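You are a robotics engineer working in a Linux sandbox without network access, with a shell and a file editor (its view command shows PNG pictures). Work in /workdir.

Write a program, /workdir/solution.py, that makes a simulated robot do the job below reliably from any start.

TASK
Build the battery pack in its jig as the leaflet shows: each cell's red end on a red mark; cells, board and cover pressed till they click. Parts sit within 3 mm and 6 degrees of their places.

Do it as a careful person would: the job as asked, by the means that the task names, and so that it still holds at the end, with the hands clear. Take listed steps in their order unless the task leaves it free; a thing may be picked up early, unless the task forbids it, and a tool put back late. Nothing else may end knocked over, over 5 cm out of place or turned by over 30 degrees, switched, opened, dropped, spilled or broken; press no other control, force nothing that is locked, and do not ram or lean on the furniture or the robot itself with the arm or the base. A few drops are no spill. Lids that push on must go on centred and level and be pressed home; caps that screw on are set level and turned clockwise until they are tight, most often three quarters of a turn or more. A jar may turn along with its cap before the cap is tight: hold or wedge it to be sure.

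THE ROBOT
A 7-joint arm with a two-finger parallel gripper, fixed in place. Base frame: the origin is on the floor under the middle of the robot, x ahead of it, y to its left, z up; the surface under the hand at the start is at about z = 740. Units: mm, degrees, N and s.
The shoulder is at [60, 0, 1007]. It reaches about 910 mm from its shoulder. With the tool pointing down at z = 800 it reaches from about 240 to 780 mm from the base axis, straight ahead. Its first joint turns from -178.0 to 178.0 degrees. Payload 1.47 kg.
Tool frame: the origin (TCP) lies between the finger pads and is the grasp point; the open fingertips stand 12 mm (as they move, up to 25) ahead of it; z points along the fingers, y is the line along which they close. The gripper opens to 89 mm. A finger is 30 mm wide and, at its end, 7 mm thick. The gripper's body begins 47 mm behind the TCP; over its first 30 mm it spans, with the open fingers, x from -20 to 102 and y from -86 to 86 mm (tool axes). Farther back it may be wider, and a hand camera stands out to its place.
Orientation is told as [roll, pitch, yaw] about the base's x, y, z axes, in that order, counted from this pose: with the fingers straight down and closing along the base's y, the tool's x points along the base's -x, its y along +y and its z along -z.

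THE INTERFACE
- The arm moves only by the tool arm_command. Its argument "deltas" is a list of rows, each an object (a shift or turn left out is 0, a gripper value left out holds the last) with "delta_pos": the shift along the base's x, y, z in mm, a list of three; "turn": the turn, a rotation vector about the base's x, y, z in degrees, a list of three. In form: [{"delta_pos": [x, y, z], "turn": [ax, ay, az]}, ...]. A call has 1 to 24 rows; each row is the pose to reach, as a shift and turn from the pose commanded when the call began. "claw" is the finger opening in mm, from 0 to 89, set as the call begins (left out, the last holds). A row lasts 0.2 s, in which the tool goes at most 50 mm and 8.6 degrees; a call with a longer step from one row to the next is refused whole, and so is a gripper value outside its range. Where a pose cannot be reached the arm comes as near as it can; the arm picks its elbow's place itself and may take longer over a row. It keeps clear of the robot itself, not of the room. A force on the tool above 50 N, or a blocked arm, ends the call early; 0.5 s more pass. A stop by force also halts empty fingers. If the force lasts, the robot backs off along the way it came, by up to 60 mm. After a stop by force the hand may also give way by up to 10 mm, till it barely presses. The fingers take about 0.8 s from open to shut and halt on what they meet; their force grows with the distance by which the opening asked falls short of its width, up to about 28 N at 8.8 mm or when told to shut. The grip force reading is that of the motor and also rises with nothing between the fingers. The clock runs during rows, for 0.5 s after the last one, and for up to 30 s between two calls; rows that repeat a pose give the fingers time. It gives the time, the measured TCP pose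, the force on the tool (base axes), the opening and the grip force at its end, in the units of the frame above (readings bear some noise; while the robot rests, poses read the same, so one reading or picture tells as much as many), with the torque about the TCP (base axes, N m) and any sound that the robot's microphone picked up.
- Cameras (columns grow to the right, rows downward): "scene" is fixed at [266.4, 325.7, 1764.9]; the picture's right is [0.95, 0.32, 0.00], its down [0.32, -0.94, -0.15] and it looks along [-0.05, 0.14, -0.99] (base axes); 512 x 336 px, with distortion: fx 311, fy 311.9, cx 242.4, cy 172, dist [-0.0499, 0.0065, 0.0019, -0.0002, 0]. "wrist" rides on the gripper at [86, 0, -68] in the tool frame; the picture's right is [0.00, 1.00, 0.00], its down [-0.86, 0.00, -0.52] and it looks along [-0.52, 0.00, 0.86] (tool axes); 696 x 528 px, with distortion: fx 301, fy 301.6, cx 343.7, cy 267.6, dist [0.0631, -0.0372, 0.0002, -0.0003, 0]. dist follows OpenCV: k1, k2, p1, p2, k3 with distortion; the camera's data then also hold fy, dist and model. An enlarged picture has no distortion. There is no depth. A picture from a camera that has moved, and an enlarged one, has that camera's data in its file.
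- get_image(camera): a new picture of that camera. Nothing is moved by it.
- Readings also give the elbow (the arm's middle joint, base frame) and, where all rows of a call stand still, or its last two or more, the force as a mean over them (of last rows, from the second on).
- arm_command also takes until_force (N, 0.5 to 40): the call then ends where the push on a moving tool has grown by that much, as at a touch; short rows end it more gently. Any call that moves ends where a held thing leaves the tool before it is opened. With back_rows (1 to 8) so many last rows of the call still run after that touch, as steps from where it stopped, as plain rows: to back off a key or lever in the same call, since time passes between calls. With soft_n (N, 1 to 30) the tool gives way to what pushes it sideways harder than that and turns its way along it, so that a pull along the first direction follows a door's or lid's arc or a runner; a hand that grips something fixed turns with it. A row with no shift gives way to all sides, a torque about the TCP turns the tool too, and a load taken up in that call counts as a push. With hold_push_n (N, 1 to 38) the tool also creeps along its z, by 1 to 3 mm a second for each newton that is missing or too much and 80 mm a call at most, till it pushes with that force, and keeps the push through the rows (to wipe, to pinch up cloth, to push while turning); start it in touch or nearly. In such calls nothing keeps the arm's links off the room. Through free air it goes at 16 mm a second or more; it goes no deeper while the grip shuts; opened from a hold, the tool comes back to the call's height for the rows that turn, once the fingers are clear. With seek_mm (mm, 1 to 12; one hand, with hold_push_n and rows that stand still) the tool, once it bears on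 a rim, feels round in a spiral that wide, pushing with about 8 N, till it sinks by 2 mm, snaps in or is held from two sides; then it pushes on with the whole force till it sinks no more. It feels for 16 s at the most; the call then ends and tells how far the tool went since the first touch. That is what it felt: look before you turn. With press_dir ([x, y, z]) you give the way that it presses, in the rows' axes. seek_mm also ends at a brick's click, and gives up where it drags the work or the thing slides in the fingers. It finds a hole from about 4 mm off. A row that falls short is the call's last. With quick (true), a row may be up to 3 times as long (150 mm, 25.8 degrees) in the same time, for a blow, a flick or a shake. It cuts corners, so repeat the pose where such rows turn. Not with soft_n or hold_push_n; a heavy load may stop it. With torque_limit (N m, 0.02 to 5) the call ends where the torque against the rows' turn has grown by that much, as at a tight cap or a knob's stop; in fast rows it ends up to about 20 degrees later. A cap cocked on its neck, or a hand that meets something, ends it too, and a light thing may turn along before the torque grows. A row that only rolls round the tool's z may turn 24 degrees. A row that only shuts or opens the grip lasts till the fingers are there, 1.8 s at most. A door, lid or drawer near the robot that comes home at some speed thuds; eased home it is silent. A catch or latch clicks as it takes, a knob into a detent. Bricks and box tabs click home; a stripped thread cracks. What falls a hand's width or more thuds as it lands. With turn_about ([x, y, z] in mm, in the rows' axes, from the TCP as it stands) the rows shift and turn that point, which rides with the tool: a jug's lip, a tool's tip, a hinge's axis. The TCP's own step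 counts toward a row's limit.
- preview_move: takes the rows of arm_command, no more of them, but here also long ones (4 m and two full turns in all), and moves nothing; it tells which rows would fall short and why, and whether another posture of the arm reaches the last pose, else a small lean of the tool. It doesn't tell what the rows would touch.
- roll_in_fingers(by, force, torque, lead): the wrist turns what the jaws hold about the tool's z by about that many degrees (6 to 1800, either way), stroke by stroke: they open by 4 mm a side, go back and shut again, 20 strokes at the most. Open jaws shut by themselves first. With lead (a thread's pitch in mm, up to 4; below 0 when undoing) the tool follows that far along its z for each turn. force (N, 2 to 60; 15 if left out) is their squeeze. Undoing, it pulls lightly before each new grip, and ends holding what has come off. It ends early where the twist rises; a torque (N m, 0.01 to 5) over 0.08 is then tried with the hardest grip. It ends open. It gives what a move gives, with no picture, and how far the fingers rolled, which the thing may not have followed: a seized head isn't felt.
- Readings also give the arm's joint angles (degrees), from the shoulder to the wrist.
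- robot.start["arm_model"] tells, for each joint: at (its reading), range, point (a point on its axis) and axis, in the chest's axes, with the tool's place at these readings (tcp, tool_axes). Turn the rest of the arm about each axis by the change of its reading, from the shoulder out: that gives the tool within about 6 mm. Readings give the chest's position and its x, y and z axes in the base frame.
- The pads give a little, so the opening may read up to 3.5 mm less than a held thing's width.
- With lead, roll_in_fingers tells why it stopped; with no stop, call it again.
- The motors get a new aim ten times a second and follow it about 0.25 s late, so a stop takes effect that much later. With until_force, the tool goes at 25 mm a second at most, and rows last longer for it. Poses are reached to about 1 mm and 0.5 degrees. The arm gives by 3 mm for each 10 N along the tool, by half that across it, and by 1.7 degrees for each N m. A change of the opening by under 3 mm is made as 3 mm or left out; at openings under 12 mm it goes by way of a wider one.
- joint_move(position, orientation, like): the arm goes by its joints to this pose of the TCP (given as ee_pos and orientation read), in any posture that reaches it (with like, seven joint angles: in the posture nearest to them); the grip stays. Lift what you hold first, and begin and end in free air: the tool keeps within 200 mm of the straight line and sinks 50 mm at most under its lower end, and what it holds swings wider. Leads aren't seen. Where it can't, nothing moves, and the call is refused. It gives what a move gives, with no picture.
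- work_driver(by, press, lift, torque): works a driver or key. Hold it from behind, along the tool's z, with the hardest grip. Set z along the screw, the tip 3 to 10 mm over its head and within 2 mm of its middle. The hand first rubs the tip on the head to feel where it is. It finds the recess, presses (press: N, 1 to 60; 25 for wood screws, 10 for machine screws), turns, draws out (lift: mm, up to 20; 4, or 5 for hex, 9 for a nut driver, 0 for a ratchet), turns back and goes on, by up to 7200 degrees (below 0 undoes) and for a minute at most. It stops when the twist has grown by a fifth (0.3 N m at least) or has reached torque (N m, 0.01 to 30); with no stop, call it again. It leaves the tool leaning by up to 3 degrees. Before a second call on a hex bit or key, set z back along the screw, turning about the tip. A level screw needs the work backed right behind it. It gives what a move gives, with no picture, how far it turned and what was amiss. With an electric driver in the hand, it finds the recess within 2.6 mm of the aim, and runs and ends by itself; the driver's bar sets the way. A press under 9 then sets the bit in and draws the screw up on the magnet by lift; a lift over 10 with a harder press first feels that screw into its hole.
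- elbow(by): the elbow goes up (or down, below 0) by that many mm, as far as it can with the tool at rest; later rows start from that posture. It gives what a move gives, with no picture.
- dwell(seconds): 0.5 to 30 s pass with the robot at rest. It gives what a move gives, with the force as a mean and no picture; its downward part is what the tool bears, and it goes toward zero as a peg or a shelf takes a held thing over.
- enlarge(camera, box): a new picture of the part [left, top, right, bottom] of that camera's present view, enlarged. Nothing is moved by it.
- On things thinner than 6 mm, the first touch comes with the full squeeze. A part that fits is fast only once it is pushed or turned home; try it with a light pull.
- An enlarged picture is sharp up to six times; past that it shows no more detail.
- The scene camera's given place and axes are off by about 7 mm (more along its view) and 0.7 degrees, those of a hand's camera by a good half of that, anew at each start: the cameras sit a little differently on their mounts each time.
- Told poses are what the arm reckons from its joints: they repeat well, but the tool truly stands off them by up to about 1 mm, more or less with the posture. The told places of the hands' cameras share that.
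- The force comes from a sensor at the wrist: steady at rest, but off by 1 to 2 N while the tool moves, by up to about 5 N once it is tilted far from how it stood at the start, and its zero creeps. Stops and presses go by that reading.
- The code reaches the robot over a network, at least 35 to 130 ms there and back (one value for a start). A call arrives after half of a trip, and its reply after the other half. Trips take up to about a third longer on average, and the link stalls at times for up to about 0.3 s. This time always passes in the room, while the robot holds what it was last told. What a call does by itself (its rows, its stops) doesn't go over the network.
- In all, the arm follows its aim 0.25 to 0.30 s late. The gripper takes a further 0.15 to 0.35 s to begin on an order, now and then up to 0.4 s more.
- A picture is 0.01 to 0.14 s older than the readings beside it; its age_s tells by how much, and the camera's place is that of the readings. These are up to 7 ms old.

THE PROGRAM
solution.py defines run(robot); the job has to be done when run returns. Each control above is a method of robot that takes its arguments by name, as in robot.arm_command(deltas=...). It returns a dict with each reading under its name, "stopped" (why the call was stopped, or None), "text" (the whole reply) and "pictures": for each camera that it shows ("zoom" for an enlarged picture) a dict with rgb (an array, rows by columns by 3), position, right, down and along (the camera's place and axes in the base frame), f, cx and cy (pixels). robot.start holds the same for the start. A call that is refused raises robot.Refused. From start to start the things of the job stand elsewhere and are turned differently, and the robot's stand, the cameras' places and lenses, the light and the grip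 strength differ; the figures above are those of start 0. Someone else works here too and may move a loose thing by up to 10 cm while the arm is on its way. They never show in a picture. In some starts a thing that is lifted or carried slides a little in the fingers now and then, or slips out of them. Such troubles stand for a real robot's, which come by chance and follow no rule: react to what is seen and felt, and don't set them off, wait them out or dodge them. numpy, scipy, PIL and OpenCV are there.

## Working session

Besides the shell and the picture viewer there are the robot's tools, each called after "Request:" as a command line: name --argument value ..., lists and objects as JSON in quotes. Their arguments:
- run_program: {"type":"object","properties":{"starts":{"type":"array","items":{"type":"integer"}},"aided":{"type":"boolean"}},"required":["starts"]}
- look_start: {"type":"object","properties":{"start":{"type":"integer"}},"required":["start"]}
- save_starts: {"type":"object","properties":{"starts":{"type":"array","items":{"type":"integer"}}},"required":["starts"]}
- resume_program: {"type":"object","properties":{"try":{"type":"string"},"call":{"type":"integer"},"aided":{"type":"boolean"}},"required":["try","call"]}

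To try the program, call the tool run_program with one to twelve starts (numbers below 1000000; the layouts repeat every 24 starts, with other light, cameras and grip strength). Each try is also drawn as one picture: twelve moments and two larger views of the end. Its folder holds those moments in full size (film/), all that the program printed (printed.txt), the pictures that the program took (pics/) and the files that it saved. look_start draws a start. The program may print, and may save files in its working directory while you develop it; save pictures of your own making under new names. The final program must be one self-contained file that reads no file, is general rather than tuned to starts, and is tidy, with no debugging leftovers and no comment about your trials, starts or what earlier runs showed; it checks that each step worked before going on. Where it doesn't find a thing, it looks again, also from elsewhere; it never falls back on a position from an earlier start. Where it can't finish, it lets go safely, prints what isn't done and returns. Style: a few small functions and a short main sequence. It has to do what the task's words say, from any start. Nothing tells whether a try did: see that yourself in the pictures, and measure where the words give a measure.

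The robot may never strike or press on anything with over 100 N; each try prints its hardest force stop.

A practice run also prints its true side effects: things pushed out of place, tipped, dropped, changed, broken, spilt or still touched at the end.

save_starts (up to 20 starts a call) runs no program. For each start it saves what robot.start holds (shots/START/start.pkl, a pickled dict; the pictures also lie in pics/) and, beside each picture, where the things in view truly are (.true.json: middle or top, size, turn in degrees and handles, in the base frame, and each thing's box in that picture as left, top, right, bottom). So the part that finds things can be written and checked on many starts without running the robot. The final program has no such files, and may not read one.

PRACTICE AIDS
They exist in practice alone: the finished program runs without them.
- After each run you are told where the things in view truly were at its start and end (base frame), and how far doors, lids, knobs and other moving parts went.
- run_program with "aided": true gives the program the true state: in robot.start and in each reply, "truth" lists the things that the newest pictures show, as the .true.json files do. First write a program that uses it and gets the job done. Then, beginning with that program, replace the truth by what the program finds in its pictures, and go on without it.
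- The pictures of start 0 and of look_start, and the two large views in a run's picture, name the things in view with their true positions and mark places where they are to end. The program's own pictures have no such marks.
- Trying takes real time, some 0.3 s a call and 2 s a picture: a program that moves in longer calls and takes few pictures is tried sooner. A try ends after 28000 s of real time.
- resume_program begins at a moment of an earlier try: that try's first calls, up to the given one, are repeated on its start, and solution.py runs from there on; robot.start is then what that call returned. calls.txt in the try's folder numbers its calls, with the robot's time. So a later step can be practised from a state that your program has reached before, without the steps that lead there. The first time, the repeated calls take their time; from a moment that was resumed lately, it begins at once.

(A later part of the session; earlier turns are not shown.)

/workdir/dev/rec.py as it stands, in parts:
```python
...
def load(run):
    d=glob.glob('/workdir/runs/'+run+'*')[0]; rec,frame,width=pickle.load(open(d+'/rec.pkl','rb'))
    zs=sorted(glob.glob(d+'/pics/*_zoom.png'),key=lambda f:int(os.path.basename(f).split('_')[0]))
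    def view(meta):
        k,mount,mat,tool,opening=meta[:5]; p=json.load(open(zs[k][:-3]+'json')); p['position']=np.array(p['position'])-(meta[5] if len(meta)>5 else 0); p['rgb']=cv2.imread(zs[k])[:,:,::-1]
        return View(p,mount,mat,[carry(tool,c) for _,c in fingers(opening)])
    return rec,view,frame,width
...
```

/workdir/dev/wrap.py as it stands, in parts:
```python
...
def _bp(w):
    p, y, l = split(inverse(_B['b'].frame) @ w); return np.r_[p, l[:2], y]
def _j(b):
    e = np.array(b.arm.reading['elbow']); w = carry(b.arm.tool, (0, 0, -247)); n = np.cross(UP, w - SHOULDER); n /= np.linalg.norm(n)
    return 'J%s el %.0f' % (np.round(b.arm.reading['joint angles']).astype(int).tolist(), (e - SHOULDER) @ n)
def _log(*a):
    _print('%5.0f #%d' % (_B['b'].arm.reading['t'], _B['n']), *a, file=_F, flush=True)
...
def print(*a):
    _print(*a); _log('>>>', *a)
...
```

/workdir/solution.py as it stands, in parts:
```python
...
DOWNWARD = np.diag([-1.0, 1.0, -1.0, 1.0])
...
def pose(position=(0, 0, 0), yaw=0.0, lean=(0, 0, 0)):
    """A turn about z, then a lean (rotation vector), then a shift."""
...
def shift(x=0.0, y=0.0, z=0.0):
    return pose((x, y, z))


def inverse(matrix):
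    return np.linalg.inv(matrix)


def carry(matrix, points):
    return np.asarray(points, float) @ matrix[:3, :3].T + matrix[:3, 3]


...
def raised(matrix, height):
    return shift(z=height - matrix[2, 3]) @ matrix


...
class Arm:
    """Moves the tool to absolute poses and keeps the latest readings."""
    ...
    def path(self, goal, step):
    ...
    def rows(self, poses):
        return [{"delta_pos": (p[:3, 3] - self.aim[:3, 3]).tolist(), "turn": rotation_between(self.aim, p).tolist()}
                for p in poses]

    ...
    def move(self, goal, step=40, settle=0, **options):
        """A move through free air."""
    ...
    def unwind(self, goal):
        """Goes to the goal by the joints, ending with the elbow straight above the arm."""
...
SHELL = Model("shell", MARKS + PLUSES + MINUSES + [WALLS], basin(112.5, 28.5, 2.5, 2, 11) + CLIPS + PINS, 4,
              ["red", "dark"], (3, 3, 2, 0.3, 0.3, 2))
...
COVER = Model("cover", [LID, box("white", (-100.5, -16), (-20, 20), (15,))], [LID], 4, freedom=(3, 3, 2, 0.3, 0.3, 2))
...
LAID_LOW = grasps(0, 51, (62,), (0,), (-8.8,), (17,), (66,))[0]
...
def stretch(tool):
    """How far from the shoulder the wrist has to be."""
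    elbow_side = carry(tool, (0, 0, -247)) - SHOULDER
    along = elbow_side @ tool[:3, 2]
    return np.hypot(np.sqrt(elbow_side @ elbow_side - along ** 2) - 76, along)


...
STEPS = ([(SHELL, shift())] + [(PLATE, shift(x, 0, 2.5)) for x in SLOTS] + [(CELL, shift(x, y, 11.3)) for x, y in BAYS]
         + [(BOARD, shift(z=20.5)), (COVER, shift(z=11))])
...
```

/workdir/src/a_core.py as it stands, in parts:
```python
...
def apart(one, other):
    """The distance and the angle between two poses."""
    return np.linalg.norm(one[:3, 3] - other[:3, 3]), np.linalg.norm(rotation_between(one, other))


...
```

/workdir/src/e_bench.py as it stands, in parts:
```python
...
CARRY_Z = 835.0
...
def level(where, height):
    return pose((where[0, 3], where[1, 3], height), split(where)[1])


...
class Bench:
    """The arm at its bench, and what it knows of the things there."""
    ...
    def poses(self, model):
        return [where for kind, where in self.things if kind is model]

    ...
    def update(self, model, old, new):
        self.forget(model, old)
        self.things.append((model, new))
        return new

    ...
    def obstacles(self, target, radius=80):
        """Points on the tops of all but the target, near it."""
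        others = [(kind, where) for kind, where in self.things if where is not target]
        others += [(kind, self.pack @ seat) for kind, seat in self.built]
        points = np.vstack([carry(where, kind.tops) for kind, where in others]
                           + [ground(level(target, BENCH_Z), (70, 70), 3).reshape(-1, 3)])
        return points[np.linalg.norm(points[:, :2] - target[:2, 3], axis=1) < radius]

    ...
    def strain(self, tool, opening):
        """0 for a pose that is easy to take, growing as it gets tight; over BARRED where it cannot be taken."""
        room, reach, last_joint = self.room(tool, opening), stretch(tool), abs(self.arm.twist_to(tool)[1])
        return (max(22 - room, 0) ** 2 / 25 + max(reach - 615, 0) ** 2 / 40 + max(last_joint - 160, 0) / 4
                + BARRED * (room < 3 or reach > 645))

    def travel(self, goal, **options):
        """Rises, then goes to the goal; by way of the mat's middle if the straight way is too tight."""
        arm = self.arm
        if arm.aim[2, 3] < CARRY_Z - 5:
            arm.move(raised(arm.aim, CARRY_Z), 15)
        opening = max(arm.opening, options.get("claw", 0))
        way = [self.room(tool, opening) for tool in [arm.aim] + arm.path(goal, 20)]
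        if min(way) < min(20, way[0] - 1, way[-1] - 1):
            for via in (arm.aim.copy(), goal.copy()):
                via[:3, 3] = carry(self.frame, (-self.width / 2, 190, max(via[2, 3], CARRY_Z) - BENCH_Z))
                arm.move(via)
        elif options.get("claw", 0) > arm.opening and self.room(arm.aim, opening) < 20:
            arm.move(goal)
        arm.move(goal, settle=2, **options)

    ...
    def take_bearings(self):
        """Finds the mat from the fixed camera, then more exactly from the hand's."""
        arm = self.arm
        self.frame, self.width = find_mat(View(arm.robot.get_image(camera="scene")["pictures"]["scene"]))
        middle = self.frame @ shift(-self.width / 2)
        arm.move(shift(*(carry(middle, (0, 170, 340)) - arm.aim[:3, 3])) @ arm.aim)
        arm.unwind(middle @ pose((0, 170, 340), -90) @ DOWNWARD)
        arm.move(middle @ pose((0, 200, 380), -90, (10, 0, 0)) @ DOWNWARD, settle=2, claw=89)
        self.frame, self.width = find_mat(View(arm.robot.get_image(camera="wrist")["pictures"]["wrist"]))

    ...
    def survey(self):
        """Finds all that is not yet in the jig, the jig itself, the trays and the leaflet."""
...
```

Request:
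run_program --starts '[18,20,23]'

```text
start 18: the program ran to its end; ended at 761 s after 436 calls; force stops 0; side effects: none; picture: runs/026_start18/film.png
truly, at the start (base frame, mm): battery jig middle [495.0, 40.0, 749.0], turned -90.0 degrees; battery shell middle [374.0, 121.0, 756.0], turned -89.0 degrees; contact plate middle [566.0, -155.0, 753.0], turned -94.0 degrees; contact plate middle [563.0, -197.0, 753.0], turned -94.0 degrees; contact plate middle [560.0, -239.0, 753.0], turned -94.0 degrees; contact plate middle [557.0, -281.0, 753.0], turned -94.0 degrees; protection board middle [493.0, -347.0, 746.0], turned -1.0 degrees; battery cover middle [286.0, 119.0, 751.0], turned -89.0 degrees; lithium cell middle [646.0, -359.0, 749.0], turned -15.0 degrees; lithium cell middle [371.0, -308.0, 749.0], turned 73.0 degrees; lithium cell middle [275.0, -328.0, 749.0], turned 160.0 degrees; lithium cell middle [396.0, -96.0, 753.0], turned -90.0 degrees; lithium cell middle [334.0, -193.0, 753.0], turned -17.0 degrees; plate tray middle [530.0, -216.0, 746.0], turned -94.0 degrees; cell tray middle [344.0, -146.0, 747.0], turned -90.0 degrees; battery leaflet middle [767.0, 12.0, 873.0], turned -77.0 degrees
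truly, at the end (base frame, mm): battery jig middle [495.0, 40.0, 749.0], turned -90.0 degrees; battery shell middle [495.0, 40.0, 764.0], turned -90.0 degrees; contact plate middle [425.0, -32.0, 747.0], turned 90.0 degrees; contact plate middle [560.0, -239.0, 753.0], turned -94.0 degrees; contact plate middle [557.0, -281.0, 753.0], turned -94.0 degrees; protection board middle [493.0, -347.0, 746.0], turned -1.0 degrees; battery cover middle [286.0, 119.0, 751.0], turned -89.0 degrees; lithium cell middle [219.0, -196.0, 749.0], turned -81.0 degrees; lithium cell middle [646.0, -359.0, 749.0], turned -15.0 degrees; lithium cell middle [371.0, -308.0, 749.0], turned 73.0 degrees; lithium cell middle [275.0, -328.0, 749.0], turned 160.0 degrees; lithium cell middle [396.0, -96.0, 753.0], turned -90.0 degrees; lithium cell middle [334.0, -193.0, 753.0], turned -17.0 degrees; cell tray middle [344.0, -146.0, 747.0], turned -90.0 degrees; shell tray middle [330.0, 120.0, 743.0], turned -89.0 degrees; plate tray middle [529.0, -215.0, 746.0], turned -94.0 degrees
truly, parts that move: print key slides from 0 (shut) to 2 (open) mm: -0 at the start, -0 to -0 on the way, -0 at the end
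Trouble: TEST DROP at 0.67
Trouble: the contact plate is not where it was seen
Trouble: the contact plate is not where it was seen
Trouble: TEST DROP at 0.65
Trouble: the contact plate is not where it was seen
Trouble: a move was stopped: stopped in row 7: the held thing left the tool; the commanded pose is now the measured one
Trouble: there is no place to stand a plate up
Trouble: there is no place to stand a plate up
Trouble: the fingers met something at the fallen plate
Trouble: there is no place to stand a plate up
Trouble: there is no place to stand a plate up
Not done: contact plate

start 20: the program ran to its end; ended at 1009 s after 575 calls; force stops 0; side effects: none; picture: runs/026_start20/film.png
truly, at the start (base frame, mm): battery jig middle [60.0, 545.0, 749.0], turned 0.0 degrees; battery shell middle [-16.0, 404.0, 756.0], turned -2.0 degrees; contact plate middle [267.0, 668.0, 753.0], turned -11.0 degrees; contact plate middle [308.0, 660.0, 753.0], turned -11.0 degrees; contact plate middle [349.0, 652.0, 753.0], turned -11.0 degrees; contact plate middle [391.0, 643.0, 753.0], turned -11.0 degrees; protection board middle [421.0, 408.0, 746.0], turned -36.0 degrees; battery cover middle [-19.0, 316.0, 751.0], turned -2.0 degrees; lithium cell middle [213.0, 380.0, 753.0], turned 179.0 degrees; lithium cell middle [384.0, 310.0, 749.0], turned -102.0 degrees; lithium cell middle [131.0, 677.0, 749.0], turned 137.0 degrees; lithium cell middle [459.0, 619.0, 749.0], turned -101.0 degrees; lithium cell middle [196.0, 267.0, 749.0], turned -176.0 degrees; lithium cell middle [11.0, 650.0, 749.0], turned -58.0 degrees; cell tray middle [255.0, 380.0, 747.0], turned 0.0 degrees; shell tray middle [-18.0, 360.0, 743.0], turned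 -2.0 degrees
truly, at the end (base frame, mm): battery jig middle [60.0, 545.0, 749.0], turned 0.0 degrees; battery shell middle [60.0, 545.0, 764.0], turned 0.0 degrees; contact plate middle [-43.0, 545.0, 763.0], turned 0.0 degrees; contact plate middle [26.0, 545.0, 763.0], turned -180.0 degrees; protection board middle [421.0, 408.0, 746.0], turned -36.0 degrees; battery cover middle [-19.0, 316.0, 751.0], turned -2.0 degrees; lithium cell middle [213.0, 380.0, 753.0], turned 179.0 degrees; lithium cell middle [384.0, 310.0, 749.0], turned -102.0 degrees; lithium cell middle [130.0, 676.0, 749.0], turned 137.0 degrees; lithium cell middle [459.0, 619.0, 749.0], turned -101.0 degrees; lithium cell middle [196.0, 267.0, 749.0], turned -176.0 degrees; lithium cell middle [11.0, 650.0, 749.0], turned -58.0 degrees; shell tray middle [-18.0, 360.0, 743.0], turned -2.0 degrees; cell tray middle [255.0, 380.0, 747.0], turned 0.0 degrees; battery leaflet middle [110.0, 841.0, 873.0], turned 2.0 degrees; label printer middle [-238.0, 705.0, 802.0], turned 0.0 degrees
truly, parts that move: print key slides from 0 (shut) to 2 (open) mm: -0 at the start, -0 to -0 on the way, -0 at the end
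Trouble: a move was stopped: stopped in row 5: the held thing left the tool; the commanded pose is now the measured one
Trouble: TEST DROP at 0.67
Trouble: the contact plate is not where it was seen
Trouble: there is no place to stand a plate up
Trouble: there is no place to stand a plate up
Trouble: a move was stopped: stopped in row 2: the arm was blocked (arm near the robot's body); the commanded pose is now the measured one
Trouble: the contact plate is not where it was seen
Trouble: TEST DROP at 0.28
Trouble: the contact plate is not where it was seen
Trouble: the contact plate is not where it was seen
Trouble: there is no place to stand a plate up
The battery pack is built.

start 23: the program ran to its end; ended at 320 s after 184 calls; force stops 0; side effects: none; picture: runs/026_start23/film.png
truly, at the start (base frame, mm): battery jig middle [346.0, 477.0, 749.0], turned -44.0 degrees; battery shell middle [254.0, 417.0, 756.0], turned -45.0 degrees; contact plate middle [563.0, 362.0, 753.0], turned -45.0 degrees; contact plate middle [592.0, 333.0, 753.0], turned -45.0 degrees; contact plate middle [622.0, 303.0, 753.0], turned -45.0 degrees; contact plate middle [652.0, 273.0, 753.0], turned -45.0 degrees; protection board middle [493.0, 386.0, 746.0], turned -142.0 degrees; battery cover middle [191.0, 354.0, 751.0], turned -45.0 degrees; lithium cell middle [344.0, 185.0, 753.0], turned -45.0 degrees; lithium cell middle [278.0, 236.0, 749.0], turned -152.0 degrees; lithium cell middle [381.0, 222.0, 753.0], turned 135.0 degrees; lithium cell middle [451.0, 151.0, 753.0], turned -45.0 degrees; lithium cell middle [751.0, 320.0, 749.0], turned 4.0 degrees; lithium cell middle [621.0, 126.0, 749.0], turned 53.0 degrees; shell tray middle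 [223.0, 385.0, 743.0], turned -45.0 degrees; print key middle [288.0, 726.0, 831.0], slid to -0.0 (shut 0.0, open 2.0)
truly, at the end (base frame, mm): battery jig middle [346.0, 477.0, 749.0], turned -44.0 degrees; battery shell middle [345.0, 478.0, 764.0], turned -44.0 degrees; contact plate middle [402.0, 447.0, 756.0], turned -147.0 degrees; contact plate middle [592.0, 333.0, 753.0], turned -45.0 degrees; contact plate middle [622.0, 303.0, 753.0], turned -45.0 degrees; contact plate middle [652.0, 273.0, 753.0], turned -45.0 degrees; protection board middle [493.0, 386.0, 746.0], turned -142.0 degrees; battery cover middle [191.0, 354.0, 751.0], turned -45.0 degrees; lithium cell middle [344.0, 185.0, 753.0], turned -45.0 degrees; lithium cell middle [278.0, 236.0, 749.0], turned -152.0 degrees; lithium cell middle [381.0, 222.0, 753.0], turned 135.0 degrees; lithium cell middle [751.0, 320.0, 749.0], turned 4.0 degrees; lithium cell middle [621.0, 126.0, 749.0], turned 53.0 degrees; shell tray middle [223.0, 385.0, 743.0], turned -45.0 degrees; plate tray middle [585.0, 295.0, 746.0], turned -45.0 degrees; cell tray middle [416.0, 186.0, 747.0], turned -45.0 degrees
truly, parts that move: print key slides from 0 (shut) to 2 (open) mm: -0 at the start, -0 to -0 on the way, -0 at the end
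Trouble: TEST DROP at 0.74
Trouble: the contact plate is not where it was seen
Trouble: there is no place to stand a plate up
Trouble: the contact plate is not seen in its seat
Trouble: the contact plate is not seen in its seat
Trouble: the contact plate is not seen in its seat
Trouble: there is no place to stand a plate up
Trouble: there is no place to stand a plate up
Trouble: there is no place to stand a plate up
Not done: contact plate, contact plate
```

```bash
cd /workdir; grep -v "survey\|sits False\|locate jig" runs/026_start18/log.txt | cut -c1-210 | sed -n 1,70p
```

```text
   29 #17 mount [-1.3 -0.8 -0.4  0.3 -0.1 -0.1] bias [0.7 0.  0.2]
   41 #23   inspect play [0.0, 0.0, 0.0] share 0.92 J[-18, 2, 24, 133, -1, 45, 6] el -5
   46 #27   locate shell share 0.94 [-516.4  179.3    3.9    0.    -0.     1.2] moved [-0.8  0.8  0.5  0.  -0.   0.1]
   52 #30   took shell w 57.1 cost 0.0 direct [  0.    0.   25.5   0.    0.  180. ] dev [0.2 0.  0.1] room 61 stretch 260 F [0.1 0.  0.3] J[-31, 0, 52, 157, 0, 23, 110] el -1
   55 #33   hold shell share 0.80 [ 0.1 -0.1 -0.1 -0.1 -0.5  0.1] w 57.1 
   60 #35   touch True tool-goal [0.7 0.2 1.5] z 777.3 F [-0.6 -0.1  0.8]
   65 #40 sits True shell share 0.94 [ 0.   0.5  0.2  0.  -0.1 -0. ]
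   69 #42   inspect play [-0.17, 0.53, 0.0] share 0.89 J[-41, 3, 47, 133, -3, 46, 7] el -11
   74 #46   locate contact plate share 0.72 [-241.3  371.1    4.1    0.1    0.8   -3.9] moved [-1.3 -2.3  0.  -0.   0.8  0.1]
   79 #49   took contact plate w 51.2 cost 0.0 direct [ 0.   0.  30.3  0.   0.   0. ] dev [0.3 0.  0.5] room 67 stretch 454 F [0.2 0.  0.8] J[-50, 33, 35, 113, -27, 42, -85] el -81
   84 #53 >>> Trouble: TEST DROP at 0.67
   95 #59   inspect play [-0.19, 0.52, 0.0] share 0.92 J[-96, -11, 100, 132, 15, 46, -6] el 53
  114 #69   locate contact plate share 0.00 [-241.3  371.8    4.2    0.    -0.    -3.9] moved [ 0.  0.  0.  0. -0. -0.]
  114 #69 >>> Trouble: the contact plate is not where it was seen
  124 #76   inspect play [-0.19, 0.53, -0.0] share 0.92 J[-93, -17, 96, 132, 23, 49, -12] el 83
  145 #88   find_plate [-403.7  393.8    8.6   -7.1   89.5    4.4]
  154 #93   locate contact plate share 0.94 [-402.8  394.     0.2   -0.    -0.6 -175.5] moved [ 0.3 -0.2  0.1 -0.   0.3 -0. ]
  159 #96   took contact plate w 51.2 cost 0.0 direct [  0.    0.   30.3   0.    0.  180. ] dev [-0.5  0.   0.9] room 39 stretch 454 F [-0.1  0.4  0.8] J[-137, -38, 135, 113, 37, 45, -118] el 112
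  167 #100   hold contact plate share 1.00 [ 0.  -0.3 -0.3 -0.1 -1.9 -0.1] w 51.2 
  172 #102   touch False tool-goal [ 0.3 -0.  -0.5] z 786.2 F [0.2 0.3 0.1]
  176 #107 sits True contact plate share 0.80 [-0.8  0.2  0.  -0.  -0.4 -0.1]
  180 #109   inspect play [-0.19, 0.15, 0.03] share 0.92 J[-91, -29, 92, 131, 37, 54, -22] el 136
  362 #204   find_plate None
  367 #208   locate contact plate share 0.00 [-240.8  372.6    4.1    0.     0.    -3.9] moved [ 0. -0.  0.  0.  0. -0.]
  367 #208 >>> Trouble: the contact plate is not where it was seen
  377 #215   inspect play [-0.13, 0.13, 0.05] share 0.92 J[40, 3, -35, 133, 2, 45, 3] el 7
  396 #225   locate contact plate share 0.73 [-199.4  368.2    4.2    0.2    2.4   -3.8] moved [-0.8 -2.2  0.2 -0.   2.4  0.1]
  400 #228   took contact plate w 51.2 cost 0.0 direct [  0.    0.   30.3   0.    0.  180. ] dev [-0.2  0.   0.5] room 63 stretch 467 F [0.  0.2 0.3] J[14, 37, -39, 109, 35, 47, 48] el 95
  405 #232 >>> Trouble: TEST DROP at 0.65
  418 #238   inspect play [-0.14, 0.17, 0.05] share 0.91 J[109, -9, -103, 132, -13, 46, 14] el -45
  436 #248   locate contact plate share 0.00 [-199.7  369.2    4.2    0.    -0.    -3.9] moved [-0.  0.  0.  0. -0. -0.]
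  436 #248 >>> Trouble: the contact plate is not where it was seen
  448 #255   inspect play [-0.12, 0.19, 0.02] share 0.92 J[89, 47, -92, 129, 53, 66, -33] el 205
  469 #267   find_plate [-330.6  405.6   -0.3   -0.5   -6.8   -3.4]
  469 #268   perch [-408.9   72.2   20.2    0.     0.1  -43.8]
  473 #272   locate fallen plate share 0.70 [-331.7  405.6   -0.    -0.    -0.    -3.5] moved [-1.  -0.1  0.4  0.1  6.8 -0.1]
  478 #275   took fallen plate w 51.7 cost 6.5 STAGE [ -3.    0.   21.3   0.    0.  180. ] dev [0. 0. 2.] room 38 stretch 469 F [0.1 0.7 3.2] J[53, 71, -77, 105, 74, 73, 46] el 215
  480 #277    HEARD/STOP None stopped in row 7: the held thing left the tool; the commanded pose is now the measured one [0.7 0.8 0.4]
  482 #277 >>> Trouble: a move was stopped: stopped in row 7: the held thing left the tool; the commanded pose is now the measured one
  493 #283   inspect play [-0.13, 0.17, 0.03] share 0.92 J[87, 59, -95, 128, 62, 76, -39] el 239
  532 #306   find_plate [-364.3  230.4    6.3   -4.2  -17.3  132.5]
  532 #306 >>> Trouble: there is no place to stand a plate up
  543 #312   inspect play [-0.14, 0.24, 0.04] share 0.92 J[81, 90, -106, 126, 80, 103, -47] el 271
  587 #336   find_plate [-364.2  230.1    6.1   -2.6  -15.6  132.5]
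  587 #336 >>> Trouble: there is no place to stand a plate up
  597 #342   inspect play [-0.12, 0.21, 0.05] share 0.92 J[80, 91, -107, 125, 81, 105, -47] el 270
  637 #365   find_plate [-364.3  230.2    6.    -4.   -17.2  132.5]
  637 #367   perch [-410.8   70.3   19.4    0.     0.1  -29.7]
  643 #371   locate fallen plate share 0.59 [-364.6  229.2    4.    -4.   -17.1  132.6] moved [ 0.1  1.3 -1.9 -0.  -0.1  0.1]
  656 #376   touch True tool-goal [ 2.2 -0.6  2.5] z 772.7 F [0.2 0.7 1.2]
  656 #376 >>> Trouble: the fingers met something at the fallen plate
  668 #383   inspect play [-0.11, 0.19, 0.05] share 0.92 J[83, 80, -102, 126, 75, 94, -45] el 269
  708 #406   find_plate [-364.2  230.3    6.2   -4.1  -17.2  132.5]
  708 #406 >>> Trouble: there is no place to stand a plate up
  719 #412   inspect play [-0.13, 0.21, 0.05] share 0.92 J[81, 90, -106, 126, 80, 103, -46] el 271
  759 #435   find_plate [-364.1  230.     6.3   -4.   -17.4  132.4]
  759 #435 >>> Trouble: there is no place to stand a plate up
  761 #436 >>> Not done: contact plate
```

```bash
cd /workdir; grep -v "survey\|sits False\|locate jig\|inspect" runs/026_start20/log.txt | cut -c1-210 | sed -n 1,70p;  grep -v "survey\|locate jig\|inspect" runs/026_start23/log.txt | cut -c1-150 | sed -n 1,30p
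```

```text
   27 #17 mount [-1.1 -0.7  0.8 -0.   0.1 -0.1] bias [-0.1  1.   0.4]
   44 #27   locate shell share 0.90 [-508.7  153.7    4.     0.     0.    -2.3] moved [-0.3 -0.1  0.5  0.   0.1 -0. ]
   50 #30   took shell w 57.2 cost 0.0 direct [ 0.   0.  25.5  0.   0.   0. ] dev [-0.2  0.   0.2] room 61 stretch 336 F [ 0.2 -0.1  0.2] J[58, 15, 41, 141, -20, 29, -63] el -54
   50 #31    HEARD/STOP None stopped in row 5: the held thing left the tool; the commanded pose is now the measured one [ 0.3  0.3 -0.4]
   51 #31 >>> Trouble: a move was stopped: stopped in row 5: the held thing left the tool; the commanded pose is now the measured one
   82 #47   locate shell share 0.94 [-507.9  156.1    3.9    0.     0.    -1.3] moved [-0.4  0.8  1.  -0.   0.3 -0.1]
   88 #50   took shell w 57.2 cost 0.0 direct [  0.    0.   25.5   0.    0.  180. ] dev [0.1 0.  0.5] room 61 stretch 337 F [0.1 0.  0.6] J[67, 14, 32, 141, -15, 28, 112] el -39
   91 #53   hold shell share 0.82 [-0.1 -0.1  0.1  0.  -0.2  0.1] w 57.2 
   96 #55   touch True tool-goal [-0.1  0.1  4.5] z 780.4 F [ 0.3 -0.1 -0.5]
  100 #60 sits True shell share 0.95 [0.5 0.2 0.4 0.  0.1 0.1]
  109 #66   locate contact plate share 0.94 [-225.4  417.2    4.7   -0.2   -0.8  -11.5] moved [-0.  -1.3  0.4 -0.  -0.8 -0.1]
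  114 #69   took contact plate w 51.1 cost 1.2 direct [-1.2  0.  32.2  0.  -8.   0. ] dev [-0.  0.  0.] room 41 stretch 621 F [-0.2 -0.2  0. ] J[57, 67, 40, 54, -48, 72, -75] el -61
  119 #73 >>> Trouble: TEST DROP at 0.67
  149 #89   locate contact plate share 0.00 [-224.7  418.9    4.1    0.    -0.   -11.4] moved [ 0.  0.  0.  0. -0. -0.]
  149 #89 >>> Trouble: the contact plate is not where it was seen
  183 #110   find_plate [-382.5  392.3    0.7   -0.9   -2.5  -15.2]
  183 #110 >>> Trouble: there is no place to stand a plate up
  217 #130   find_plate [-382.1  392.3    0.7   -1.1   -4.   -15.2]
  217 #130 >>> Trouble: there is no place to stand a plate up
  251 #150   find_plate [-382.5  392.4    0.8   -0.2    1.6  -15.4]
  251 #152   perch [-408.1   41.    19.4    0.     0.1  -47.3]
  257 #156   locate fallen plate share 0.67 [-382.3  391.8   -0.    -0.    -0.   -14.6] moved [ 0.4 -0.6 -0.9  0.6 -1.5  0.8]
  263 #159   took fallen plate w 17.3 cost 6.0 STAGE [  0.   0.  24.   0.   0. -90.] dev [-0.9  0.   1.6] room 26 stretch 569 F [0.1 0.4 3.1] J[71, 50, 20, 80, -19, 53, 20] el -47
  272 #163   touch True tool-goal [-0.1  0.   1.4] z 784.4 F [0.  0.1 0.2]
  284 #169   touch False tool-goal [0.4 0.2 0.2] z 773.8 F [-0.1  0.1  0.7]
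  285 #170   took fallen plate w 51.1 cost 12.4 direct [21.4  0.  14.2  0.  66.   0. ] dev [-0.1  0.   0.2] room 19 stretch 184 F [0.1 0.1 0.6] J[131, -53, -112, 170, 36, 20, -147] el -230
  297 #174   touch True tool-goal [0.  0.1 1.9] z 773.9 F [0.5 0.1 0.6]
  309 #182   locate contact plate share 1.00 [-509.6  152.7    3.5   -0.     0.1  178.1] moved [ 0.9 -0.5 -0.5  0.  -0.1  0.4]
  314 #185   took contact plate w 51.1 cost 0.0 direct [  0.    0.   30.3   0.    0.  180. ] dev [-0.8  0.  -0.1] room 65 stretch 336 F [0.  0.3 0.3] J[124, 11, -22, 141, 8, 29, -83] el 22
  322 #189   hold contact plate share 1.00 [ 0.7  0.1  0.6 -0.  -1.2 -0. ] w 51.1 
  322 #190    HEARD/STOP None stopped in row 2: the arm was blocked (arm near the robot's body); the commanded pose is now the measured one [-0.3 -0.2 -1.4]
  323 #190 >>> Trouble: a move was stopped: stopped in row 2: the arm was blocked (arm near the robot's body); the commanded pose is now the measured one
  336 #196   touch True tool-goal [-0.2  0.6  2. ] z 773.8 F [-0.1  0.2  0.6]
  414 #242   find_plate [-509.   153.3   13.    -3.2  -88.6  177.8]
  423 #247   locate contact plate share 0.72 [-510.2  152.8    4.5    0.3    3.4   -2.2] moved [ 0.2 -0.6 -0.1  0.   2.1 -0.2]
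  428 #250   took contact plate w 51.1 cost 0.0 direct [  0.    0.   30.3   0.    0.  180. ] dev [ 0.1  0.  -0.1] room 60 stretch 330 F [-0.2  0.1  0.2] J[93, 10, 6, 142, 6, 27, 96] el -4
  432 #253   hold contact plate share 0.81 [-0.8  0.1 -0.5 -0.   2.8 -0. ] w 51.1 
  436 #255   touch False tool-goal [-0.2  0.5  0.1] z 786.2 F [ 0.   0.  -0.1]
  441 #260 sits True contact plate share 0.96 [-0.8 -0.   0.  -0.  -0.3 -0. ]
  612 #346   find_plate None
  616 #350   locate contact plate share 0.00 [-224.2  419.     4.1    0.     0.   -11.4] moved [-0. -0.  0.  0.  0.  0.]
  616 #350 >>> Trouble: the contact plate is not where it was seen
  642 #366   locate contact plate share 0.83 [-184.4  409.     4.5   -0.1   -0.3  -11.4] moved [-0.1 -1.3  0.3 -0.  -0.3 -0. ]
  647 #369   took contact plate w 51.1 cost 3.1 direct [ -2.9   0.   34.2   0.  -21.    0. ] dev [0.5 0.  0.3] room 31 stretch 619 F [-0.2  0.3 -0.1] J[82, 61, -11, 57, -14, 61, -86] el 12
  651 #373 >>> Trouble: TEST DROP at 0.28
  678 #388   locate contact plate share 0.00 [-183.5  410.6    4.2    0.    -0.   -11.4] moved [ 0.  0.  0.  0. -0. -0.]
  678 #388 >>> Trouble: the contact plate is not where it was seen
  854 #483   find_plate None
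  859 #487   locate contact plate share 0.00 [-182.8  410.6    4.1    0.     0.   -11.4] moved [ 0.  0.  0.  0.  0. -0.]
  859 #487 >>> Trouble: the contact plate is not where it was seen
  895 #508   find_plate [-214.   392.5    4.3    1.     0.3  -11.8]
  895 #508 >>> Trouble: there is no place to stand a plate up
  932 #528   find_plate [-214.1  392.7    4.3    1.4    1.4  -11.8]
  932 #531   perch [-410.1   38.9   19.2    0.     0.1  -33.4]
  936 #535   locate fallen plate share 0.65 [-214.7  392.5    4.    -3.6  -12.6  -11.5] moved [ -0.5  -0.3  -0.3  -2.  -14.7   0.4]
  942 #538   took fallen plate w 51.1 cost 9.9 STAGE [  3.2  -0.   25.1  -0.  -20.  180. ] dev [-1.5  0.   2.4] room 44 stretch 605 F [-1.  -0.3  4.2] J[103, 65, -38, 65, 1, 59, 94] el 65
  952 #542   touch True tool-goal [-0.1 -0.1  3.5] z 788.6 F [ 0.6  0.2 -0.1]
  967 #549   touch False tool-goal [ 0.2  0.1 -0. ] z 773.4 F [0.7 0.2 0.3]
  969 #550   took fallen plate w 51.1 cost 12.4 direct [21.4  0.  14.2  0.  66.   0. ] dev [0.  0.  0.1] room 18 stretch 233 F [0.6 0.2 0.5] J[121, -83, -123, 159, -44, 42, -91] el -296
  980 #554   touch False tool-goal [-0.1  0.3  1.1] z 773.0 F [ 0.6 -0.3  1.9]
  992 #562   locate contact plate share 1.00 [-507.8  152.7    4.4   -0.    -0.4   -2.2] moved [ 1.1  0.4  0.4  0.  -0.4  0.2]
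  997 #565   took contact plate w 51.1 cost 0.0 direct [  0.    0.   30.3   0.    0.  180. ] dev [0.3 0.  0.5] room 67 stretch 335 F [0.6 0.1 0.6] J[112, 10, -11, 141, 3, 29, 101] el 11
 1000 #568   hold contact plate share 1.00 [ 0.3  0.1 -0.4  0.1 -0.6  0.1] w 51.1 
 1005 #570   touch False tool-goal [ 0.4  0.1 -0.3] z 786.2 F [0.9 0.2 0. ]
 1009 #575 sits True contact plate share 0.93 [-0.5 -0.2  0.  -0.  -0.3 -0.5]
 1009 #575 >>> The battery pack is built.
   29 #17 mount [ 2.1 -2.8 -1.5 -0.4 -0.2  0.1] bias [0.6 1.1 0.3]
   46 #27   locate shell share 0.87 [-506.5  174.9    4.1   -0.    -0.    -0.8] moved [ 0.5 -0.2  0.   0.   0.  -0.1]
   51 #30   took shell w 57.2 cost 0.0 direct [ 0.   0.  25.5  0.   0.   0. ] dev [0.5 0.  0. ] room 61 stretch 383 F [-0.3 -0.1  0.3] J[22, 24, 42, 1
   55 #33   hold shell share 0.82 [-0.  -0.2  0.5 -0.  -0.2  0.1] w 57.2 
   60 #35   touch True tool-goal [0.  0.4 2.5] z 778.3 F [ 0.2  0.2 -0.1]
   64 #40 sits True shell share 0.91 [-0.3  0.2  0.5 -0.1  0.1  0.1]
   73 #46   locate contact plate share 0.93 [-247.3  351.     4.     0.     0.6   -0.6] moved [-0.7 -1.3 -0.1  0.   0.5  0.1]
   78 #49   took contact plate w 51.2 cost 0.0 direct [ 0.   0.  30.3  0.   0.   0. ] dev [-0.3  0.   0.4] room 66 stretch 545 F [0.2 0.  0.4] J[12, 4
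   85 #53 >>> Trouble: TEST DROP at 0.74
  106 #64 sits False contact plate share 0.00 [0. 0. 0. 0. 0. 0.]
  115 #69   locate contact plate share 0.00 [-247.9  351.8    4.2    0.    -0.    -0.8] moved [ 0. -0.  0. -0.  0. -0.]
  115 #69 >>> Trouble: the contact plate is not where it was seen
  136 #81 sits False contact plate share 0.00 [ 0. -0.  0.  0. -0.  0.]
  148 #88   find_plate [-421.3  300.    14.6    2.6    0.    89.8]
  148 #88 >>> Trouble: there is no place to stand a plate up
  161 #96 sits True contact plate share 0.37 [-2.3 -0.1  0.1  0.  -0.7  0.1]
  169 #101 sits False contact plate share 0.00 [ 0.  0.  0. -0.  0. -0.]
  169 #101 >>> Trouble: the contact plate is not seen in its seat
  183 #109 sits True contact plate share 0.46 [-2.2 -0.   0.1  0.  -0.7  0.1]
  191 #114 sits False contact plate share 0.00 [ 0.  0.  0. -0. -0. -0.]
  191 #114 >>> Trouble: the contact plate is not seen in its seat
  204 #122 sits True contact plate share 0.52 [-2.4  0.4  0.1 -0.  -0.7  0. ]
  212 #127 sits False contact plate share 0.00 [0. 0. 0. 0. 0. 0.]
  212 #127 >>> Trouble: the contact plate is not seen in its seat
  232 #138 sits False contact plate share 0.00 [0. 0. 0. 0. 0. 0.]
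  245 #145   find_plate [-421.5  300.3   15.3   -2.7   -0.2  -90.4]
  245 #145 >>> Trouble: there is no place to stand a plate up
  270 #157 sits False contact plate share 0.00 [-0.  0.  0.  0.  0.  0.]
  282 #164   find_plate [-421.4  300.5   15.1   -2.9   -0.3  -90.4]
  282 #164 >>> Trouble: there is no place to stand a plate up
```

```bash
cd /workdir; python - <<'E'
p='src/e_bench.py'; s=open(p).read()
s=s.replace('''    def travel(self, goal, **options):
        """Rises, then goes to the goal; by way of the mat's middle if the straight way is too tight."""
        arm = self.arm
        if arm.aim[2, 3] < CARRY_Z - 5:
            arm.move(raised(arm.aim, CARRY_Z), 15)
''','''    def straighten(self):
        """Takes the empty hand high over the mat's middle and brings the elbow back above the arm."""
        arm, high = self.arm, self.frame @ pose((-self.width / 2, 170, 340), -90) @ DOWNWARD
        arm.move(shift(*(high - arm.aim)[:3, 3]) @ arm.aim)
        arm.unwind(high)

    def travel(self, goal, **options):
        """Rises, then goes to the goal; by way of the mat's middle if the straight way is too tight."""
        arm = self.arm
        if arm.aim[2, 3] < CARRY_Z - 5:
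            arm.move(raised(arm.aim, CARRY_Z), 15)
        if not self.load and abs(arm.reading["joint angles"][2]) > 55:
            self.straighten()
''')
s=s.replace('''        middle = self.frame @ shift(-self.width / 2)
        arm.move(shift(*(carry(middle, (0, 170, 340)) - arm.aim[:3, 3])) @ arm.aim)
        arm.unwind(middle @ pose((0, 170, 340), -90) @ DOWNWARD)
        arm.move(middle @ pose((0, 200, 380), -90, (10, 0, 0)) @ DOWNWARD, settle=2, claw=89)
''','''        self.straighten()
        arm.move(self.frame @ pose((-self.width / 2, 200, 380), -90, (10, 0, 0)) @ DOWNWARD, settle=2, claw=89)
''')
open(p,'w').write(s)
E
cat > dev/probe.py <<'E'

def run(robot):
    global _F
    _F = open('log.txt', 'w')
    bench = Bench(Arm(robot)); arm = bench.arm
    bench.take_bearings(); bench.survey(); bench.built.append(STEPS[0]); bench.things = [t for t in bench.things if t[0] is not SHELL]
    cover = bench.poses(COVER)[0]
    if (inverse(bench.frame) @ cover)[0, 0] < 0: cover = bench.update(COVER, cover, cover @ pose(yaw=180))
    bench.straighten(); bench.travel(level(cover, 850) @ DOWNWARD)
    _log('base', carry(inverse(bench.frame), (0, 0, 0)), 'cover', _bp(cover), _j(bench))
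    for i, j, a in [(1, -1, -30), (1, 0, 0), (1, 1, 30), (1, 1, 45), (1, 1, 60), (0, 1, 90), (-1, 1, 120), (-1, -1, -120), (0, -1, -90)]:
        where = cover @ pose(COVER.size * (i, j, 1), a) @ shift(-11 if i * j else -3); tool = where @ LAID_LOW.tool
        x, y, z = carry(inverse(tool), bench.obstacles(cover, 400)).T
        t = robot.preview_move(deltas=arm.rows((arm.path(raised(tool, 835), 40)[1::2] + [raised(tool, 835), tool])[-24:]))
        _log(a, 'obst', np.sum((z < 28) & (x > z / 5 - 22) & (np.abs(y) < 55 - z / 2)), 'strain %.0f stretch %.0f' % (bench.strain(tool, 62), stretch(tool)), str(t.get('text') if isinstance(t, dict) else t)[-330:], type(t))
E
cat src/*.py dev/wrap.py dev/probe.py > solution.py
```

```text
(no output)
```

Request:
run_program --starts '[18,23]'

```text
start 18: the program ran to its end; ended at 22 s after 21 calls; force stops 0; side effects: none; picture: runs/027_start18/film.png
truly, at the start (base frame, mm): battery jig middle [495.0, 40.0, 749.0], turned -90.0 degrees; battery shell middle [374.0, 121.0, 756.0], turned -89.0 degrees; contact plate middle [566.0, -155.0, 753.0], turned -94.0 degrees; contact plate middle [563.0, -197.0, 753.0], turned -94.0 degrees; contact plate middle [560.0, -239.0, 753.0], turned -94.0 degrees; contact plate middle [557.0, -281.0, 753.0], turned -94.0 degrees; protection board middle [493.0, -347.0, 746.0], turned -1.0 degrees; battery cover middle [286.0, 119.0, 751.0], turned -89.0 degrees; lithium cell middle [646.0, -359.0, 749.0], turned -15.0 degrees; lithium cell middle [371.0, -308.0, 749.0], turned 73.0 degrees; lithium cell middle [275.0, -328.0, 749.0], turned 160.0 degrees; lithium cell middle [396.0, -96.0, 753.0], turned -90.0 degrees; lithium cell middle [334.0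, -193.0, 753.0], turned -17.0 degrees; plate tray middle [530.0, -216.0, 746.0], turned -94.0 degrees; cell tray middle [344.0, -146.0, 747.0], turned -90.0 degrees; battery leaflet middle [767.0, 12.0, 873.0], turned -77.0 degrees
truly, at the end (base frame, mm): battery jig middle [495.0, 40.0, 749.0], turned -90.0 degrees; battery shell middle [374.0, 121.0, 756.0], turned -89.0 degrees; contact plate middle [566.0, -155.0, 753.0], turned -94.0 degrees; contact plate middle [563.0, -197.0, 753.0], turned -94.0 degrees; contact plate middle [560.0, -239.0, 753.0], turned -94.0 degrees; contact plate middle [557.0, -281.0, 753.0], turned -94.0 degrees; protection board middle [493.0, -347.0, 746.0], turned -1.0 degrees; battery cover middle [286.0, 119.0, 751.0], turned -89.0 degrees; lithium cell middle [219.0, -196.0, 749.0], turned -81.0 degrees; lithium cell middle [646.0, -359.0, 749.0], turned -15.0 degrees; lithium cell middle [371.0, -308.0, 749.0], turned 73.0 degrees; lithium cell middle [275.0, -328.0, 749.0], turned 160.0 degrees; lithium cell middle [396.0, -96.0, 753.0], turned -90.0 degrees; lithium cell middle [334.0, -193.0, 753.0], turned -17.0 degrees; shell tray middle [330.0, 120.0, 743.0], turned -89.0 degrees; cell tray middle [344.0, -146.0, 747.0], turned -90.0 degrees

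start 23: the program ran to its end; ended at 22 s after 21 calls; force stops 0; side effects: none; picture: runs/027_start23/film.png
truly, at the start (base frame, mm): battery jig middle [346.0, 477.0, 749.0], turned -44.0 degrees; battery shell middle [254.0, 417.0, 756.0], turned -45.0 degrees; contact plate middle [563.0, 362.0, 753.0], turned -45.0 degrees; contact plate middle [592.0, 333.0, 753.0], turned -45.0 degrees; contact plate middle [622.0, 303.0, 753.0], turned -45.0 degrees; contact plate middle [652.0, 273.0, 753.0], turned -45.0 degrees; protection board middle [493.0, 386.0, 746.0], turned -142.0 degrees; battery cover middle [191.0, 354.0, 751.0], turned -45.0 degrees; lithium cell middle [344.0, 185.0, 753.0], turned -45.0 degrees; lithium cell middle [278.0, 236.0, 749.0], turned -152.0 degrees; lithium cell middle [381.0, 222.0, 753.0], turned 135.0 degrees; lithium cell middle [451.0, 151.0, 753.0], turned -45.0 degrees; lithium cell middle [751.0, 320.0, 749.0], turned 4.0 degrees; lithium cell middle [621.0, 126.0, 749.0], turned 53.0 degrees; shell tray middle [223.0, 385.0, 743.0], turned -45.0 degrees; print key middle [288.0, 726.0, 831.0], slid to -0.0 (shut 0.0, open 2.0)
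truly, at the end (base frame, mm): battery jig middle [346.0, 477.0, 749.0], turned -44.0 degrees; battery shell middle [254.0, 417.0, 756.0], turned -45.0 degrees; contact plate middle [563.0, 362.0, 753.0], turned -45.0 degrees; contact plate middle [592.0, 333.0, 753.0], turned -45.0 degrees; contact plate middle [622.0, 303.0, 753.0], turned -45.0 degrees; contact plate middle [652.0, 273.0, 753.0], turned -45.0 degrees; protection board middle [493.0, 386.0, 746.0], turned -142.0 degrees; battery cover middle [191.0, 354.0, 751.0], turned -45.0 degrees; lithium cell middle [344.0, 185.0, 753.0], turned -45.0 degrees; lithium cell middle [278.0, 236.0, 749.0], turned -152.0 degrees; lithium cell middle [381.0, 222.0, 753.0], turned 135.0 degrees; lithium cell middle [451.0, 151.0, 753.0], turned -45.0 degrees; lithium cell middle [751.0, 320.0, 749.0], turned 4.0 degrees; lithium cell middle [621.0, 126.0, 749.0], turned 53.0 degrees; shell tray middle [223.0, 385.0, 743.0], turned -45.0 degrees; cell tray middle [416.0, 186.0, 747.0], turned -45.0 degrees
truly, parts that move: print key slides from 0 (shut) to 2 (open) mm: -0 at the start, -0 to -0 on the way, -0 at the end
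```

```bash
cd /workdir; for s in 18 23; do grep -v survey runs/027_start$s/log.txt | cut -c1-420; done
```

```text
   21 #12 base [-396. -195. -740.] cover [-511.9   87.3    4.8    0.     0.1    1.1] J[25, -36, 2, 169, 2, 47, -65] el 6
   21 #12 -30 obst 0 strain 1 stretch 186 would fall short: row 2, 3, 4, 5, 6, 7 (row 2: joint 2, 4 at its end (1 is at the shoulder); short by 4.0 mm and 2.0 degrees; another posture of the arm reaches the last pose) <class 'dict'>
   21 #12 0 obst 0 strain 1 stretch 294 every row is in reach <class 'dict'>
   21 #12 30 obst 0 strain 1 stretch 388 every row is in reach <class 'dict'>
   21 #12 45 obst 0 strain 1 stretch 420 every row is in reach <class 'dict'>
   21 #12 60 obst 0 strain 1 stretch 443 every row is in reach <class 'dict'>
   21 #12 90 obst 0 strain 0 stretch 480 every row is in reach <class 'dict'>
   21 #12 120 obst 0 strain 1300 stretch 543 every row is in reach <class 'dict'>
   21 #12 -120 obst 0 strain 1298 stretch 295 every row is in reach <class 'dict'>
   21 #12 -90 obst 0 strain 0 stretch 104 would fall short: row 3, 4, 5, 6, 7, 8, 9 (row 3: joint 4 at its end (1 is at the shoulder); short by 4.0 mm and 8.0 degrees; no clear posture reaches the last pose from here; it does with the tool turned by [-6.0, 0.0, -14.0] degrees about the base axes) <class 'dict'>
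   21 #12 base [-399.7 -300.1 -740. ] cover [-508.7   86.9    3.7    0.     0.1   -0.5] J[60, -7, 10, 146, 1, 41, -67] el 6
   21 #12 -30 obst 264 strain 1 stretch 212 every row is in reach <class 'dict'>
   21 #12 0 obst 249 strain 1 stretch 349 every row is in reach <class 'dict'>
   21 #12 30 obst 88 strain 1 stretch 472 every row is in reach <class 'dict'>
   21 #12 45 obst 53 strain 1 stretch 514 every row is in reach <class 'dict'>
   21 #12 60 obst 29 strain 1 stretch 548 every row is in reach <class 'dict'>
   21 #12 90 obst 0 strain 1 stretch 605 every row is in reach <class 'dict'>
   21 #12 120 obst 2 strain 1373 stretch 666 would fall short: row 10, 11 (row 10: the arm is stretched; short by 6.0 mm and 6.0 degrees; no clear posture reaches the last pose from here; it does with the tool turned by [23.0, 3.0, -19.0] degrees about the base axes) <class 'dict'>
   21 #12 -120 obst 2 strain 1305 stretch 347 every row is in reach <class 'dict'>
   21 #12 -90 obst 0 strain 1 stretch 159 every row is in reach <class 'dict'>
```

```bash
cd /workdir; ls runs/026_start20/film; grep -n "#18[5-9]\|#19[0-9]\|#20[0-9]" runs/026_start20/log.txt | cut -c1-250; sed -n 183,197p runs/026_start20/calls.txt; grep -h "sits True contact" runs/023_*/log.txt | awk '{print $8, $9, $10}' | sort | head -12;  grep -h "sits True" runs/023_*/log.txt | grep -v contact | awk '{print $5, $7}' | sort | awk '{if(c[$1]++<3)print}'
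```

```text
00_0s.png
01_39s.png
02_79s.png
03_118s.png
04_174s.png
05_249s.png
06_314s.png
07_436s.png
08_610s.png
09_758s.png
10_886s.png
11_1009s.png
51:  314 #185   took contact plate w 51.1 cost 0.0 direct [  0.    0.   30.3   0.    0.  180. ] dev [-0.8  0.  -0.1] room 65 stretch 336 F [0.  0.3 0.3] J[124, 11, -22, 141, 8, 29, -83] el 22
52:  322 #189   hold contact plate share 1.00 [ 0.7  0.1  0.6 -0.  -1.2 -0. ] w 51.1 
53:  322 #190    HEARD/STOP None stopped in row 2: the arm was blocked (arm near the robot's body); the commanded pose is now the measured one [-0.3 -0.2 -1.4]
54:  323 #190 >>> Trouble: a move was stopped: stopped in row 2: the arm was blocked (arm near the robot's body); the commanded pose is now the measured one
55:  336 #196   touch True tool-goal [-0.2  0.6  2. ] z 773.8 F [-0.1  0.2  0.6]
56:  345 #203 survey jig [-433  295   12    0] | shell tray [-511  108    0   -2] | cell tray [-237  129    0    0] | plate tray [-169  375    0  -11] | cell [-297   17   12 -176] | cell [-363  426    8  138] | cell [-483  401    7  -58] | cell [-279
57:  349 #205   inspect play [0.4, 0.01, 0.12] share 0.92 J[82, 21, 9, 108, -4, 52, 3] el -14
183 310.3 s arm_command
184 312.5 s arm_command
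185 313.9 s arm_command
186 315.6 s arm_command
187 320.6 s arm_command
188 322.0 s arm_command
189 322.0 s enlarge
190 323.1 s arm_command
191 323.9 s arm_command
192 324.7 s arm_command
193 329.7 s arm_command
194 331.1 s arm_command
195 332.4 s arm_command
196 336.3 s arm_command
197 337.3 s arm_command
0.48 [ 0.
0.48 [ 0.1
0.48 [ 0.5
0.48 [ 0.7
0.48 [ 0.9
0.48 [-0.1 0.4
0.50 [ 0.2
0.50 [ 0.2
0.50 [ 0.3
0.50 [ 0.6
0.50 [ 0.7
0.50 [ 1.2
board 0.66
board 0.83
board 0.87
cell 0.48
cell 0.49
cell 0.50
cover 0.80
cover 0.80
cover 0.85
shell 0.85
shell 0.87
shell 0.87
```

```bash
cd /workdir/dev; python - <<'E'
from rec import *
G={}
for d in sorted(glob.glob('/workdir/runs/02[356]_start*')):
    rec,frame,width=pickle.load(open(d+'/rec.pkl','rb'))
    for r in rec:
        if r['by']=='sits' and r['result'][1]>0.2:
            G.setdefault(r['name'],[]).append((round(apart(r['result'][0],r['guess'])[0],1),round(apart(r['result'][0],r['guess'])[1],1),round(r['result'][1],2),d[-11:]))
for k,v in G.items(): print(k,len(v),[tuple(map(str,x)) for x in sorted(v)[-9:]])
E
```

```text
shell 18 [('0.6', '0.3', '0.92', '025_start18'), ('0.7', '0.1', '0.88', '023_start12'), ('0.7', '0.1', '0.9', '/023_start9'), ('0.7', '0.1', '0.95', '026_start20'), ('0.7', '0.2', '0.91', '026_start23'), ('0.7', '0.3', '0.87', '/023_start8'), ('0.8', '0.1', '0.87', '023_start13'), ('0.8', '0.2', '0.91', '023_start17'), ('0.9', '0.1', '0.93', '/023_start7')]
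top of a plate 61 [('1.4', '0.3', '0.26', '025_start23'), ('1.4', '1.6', '0.87', '023_start13'), ('1.8', '0.5', '0.52', '/023_start9'), ('1.9', '1.6', '0.31', '026_start23'), ('2.2', '0.7', '0.46', '026_start23'), ('2.3', '0.7', '0.22', '026_start18'), ('2.3', '0.7', '0.37', '026_start23'), ('2.4', '0.7', '0.3', '026_start23'), ('2.4', '0.7', '0.52', '026_start23')]
cell 66 [('1.3', '0.3', '0.82', '023_start10'), ('1.3', '1.2', '0.83', '/023_start7'), ('1.4', '0.2', '0.57', '/023_start7'), ('1.4', '0.2', '0.82', '/023_start7'), ('1.4', '0.2', '0.87', '023_start11'), ('1.4', '0.4', '0.8', '023_start15'), ('1.5', '0.4', '0.83', '023_start11'), ('1.5', '0.9', '0.79', '/023_start7'), ('2.0', '0.3', '0.89', '023_start17')]
board 10 [('0.5', '0.0', '0.66', '023_start15'), ('0.5', '0.0', '0.92', '023_start11'), ('0.5', '0.2', '0.87', '023_start14'), ('0.5', '0.2', '0.9', '/023_start9'), ('0.5', '0.4', '0.83', '023_start12'), ('0.7', '0.0', '0.93', '023_start10'), ('0.7', '0.2', '0.88', '/023_start7'), ('0.7', '0.2', '0.93', '/023_start6'), ('0.9', '0.1', '0.87', '/023_start8')]
cover 11 [('0.5', '0.2', '0.87', '/023_start9'), ('0.6', '0.4', '0.85', '023_start16'), ('0.7', '0.5', '0.8', '/023_start8'), ('0.8', '0.3', '0.85', '023_start10'), ('1.0', '0.4', '0.89', '023_start12'), ('1.1', '0.1', '0.92', '/023_start7'), ('1.1', '0.2', '0.98', '023_start11'), ('1.1', '0.3', '1.0', '023_start14'), ('2.8', '0.9', '0.21', '023_start16')]
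```

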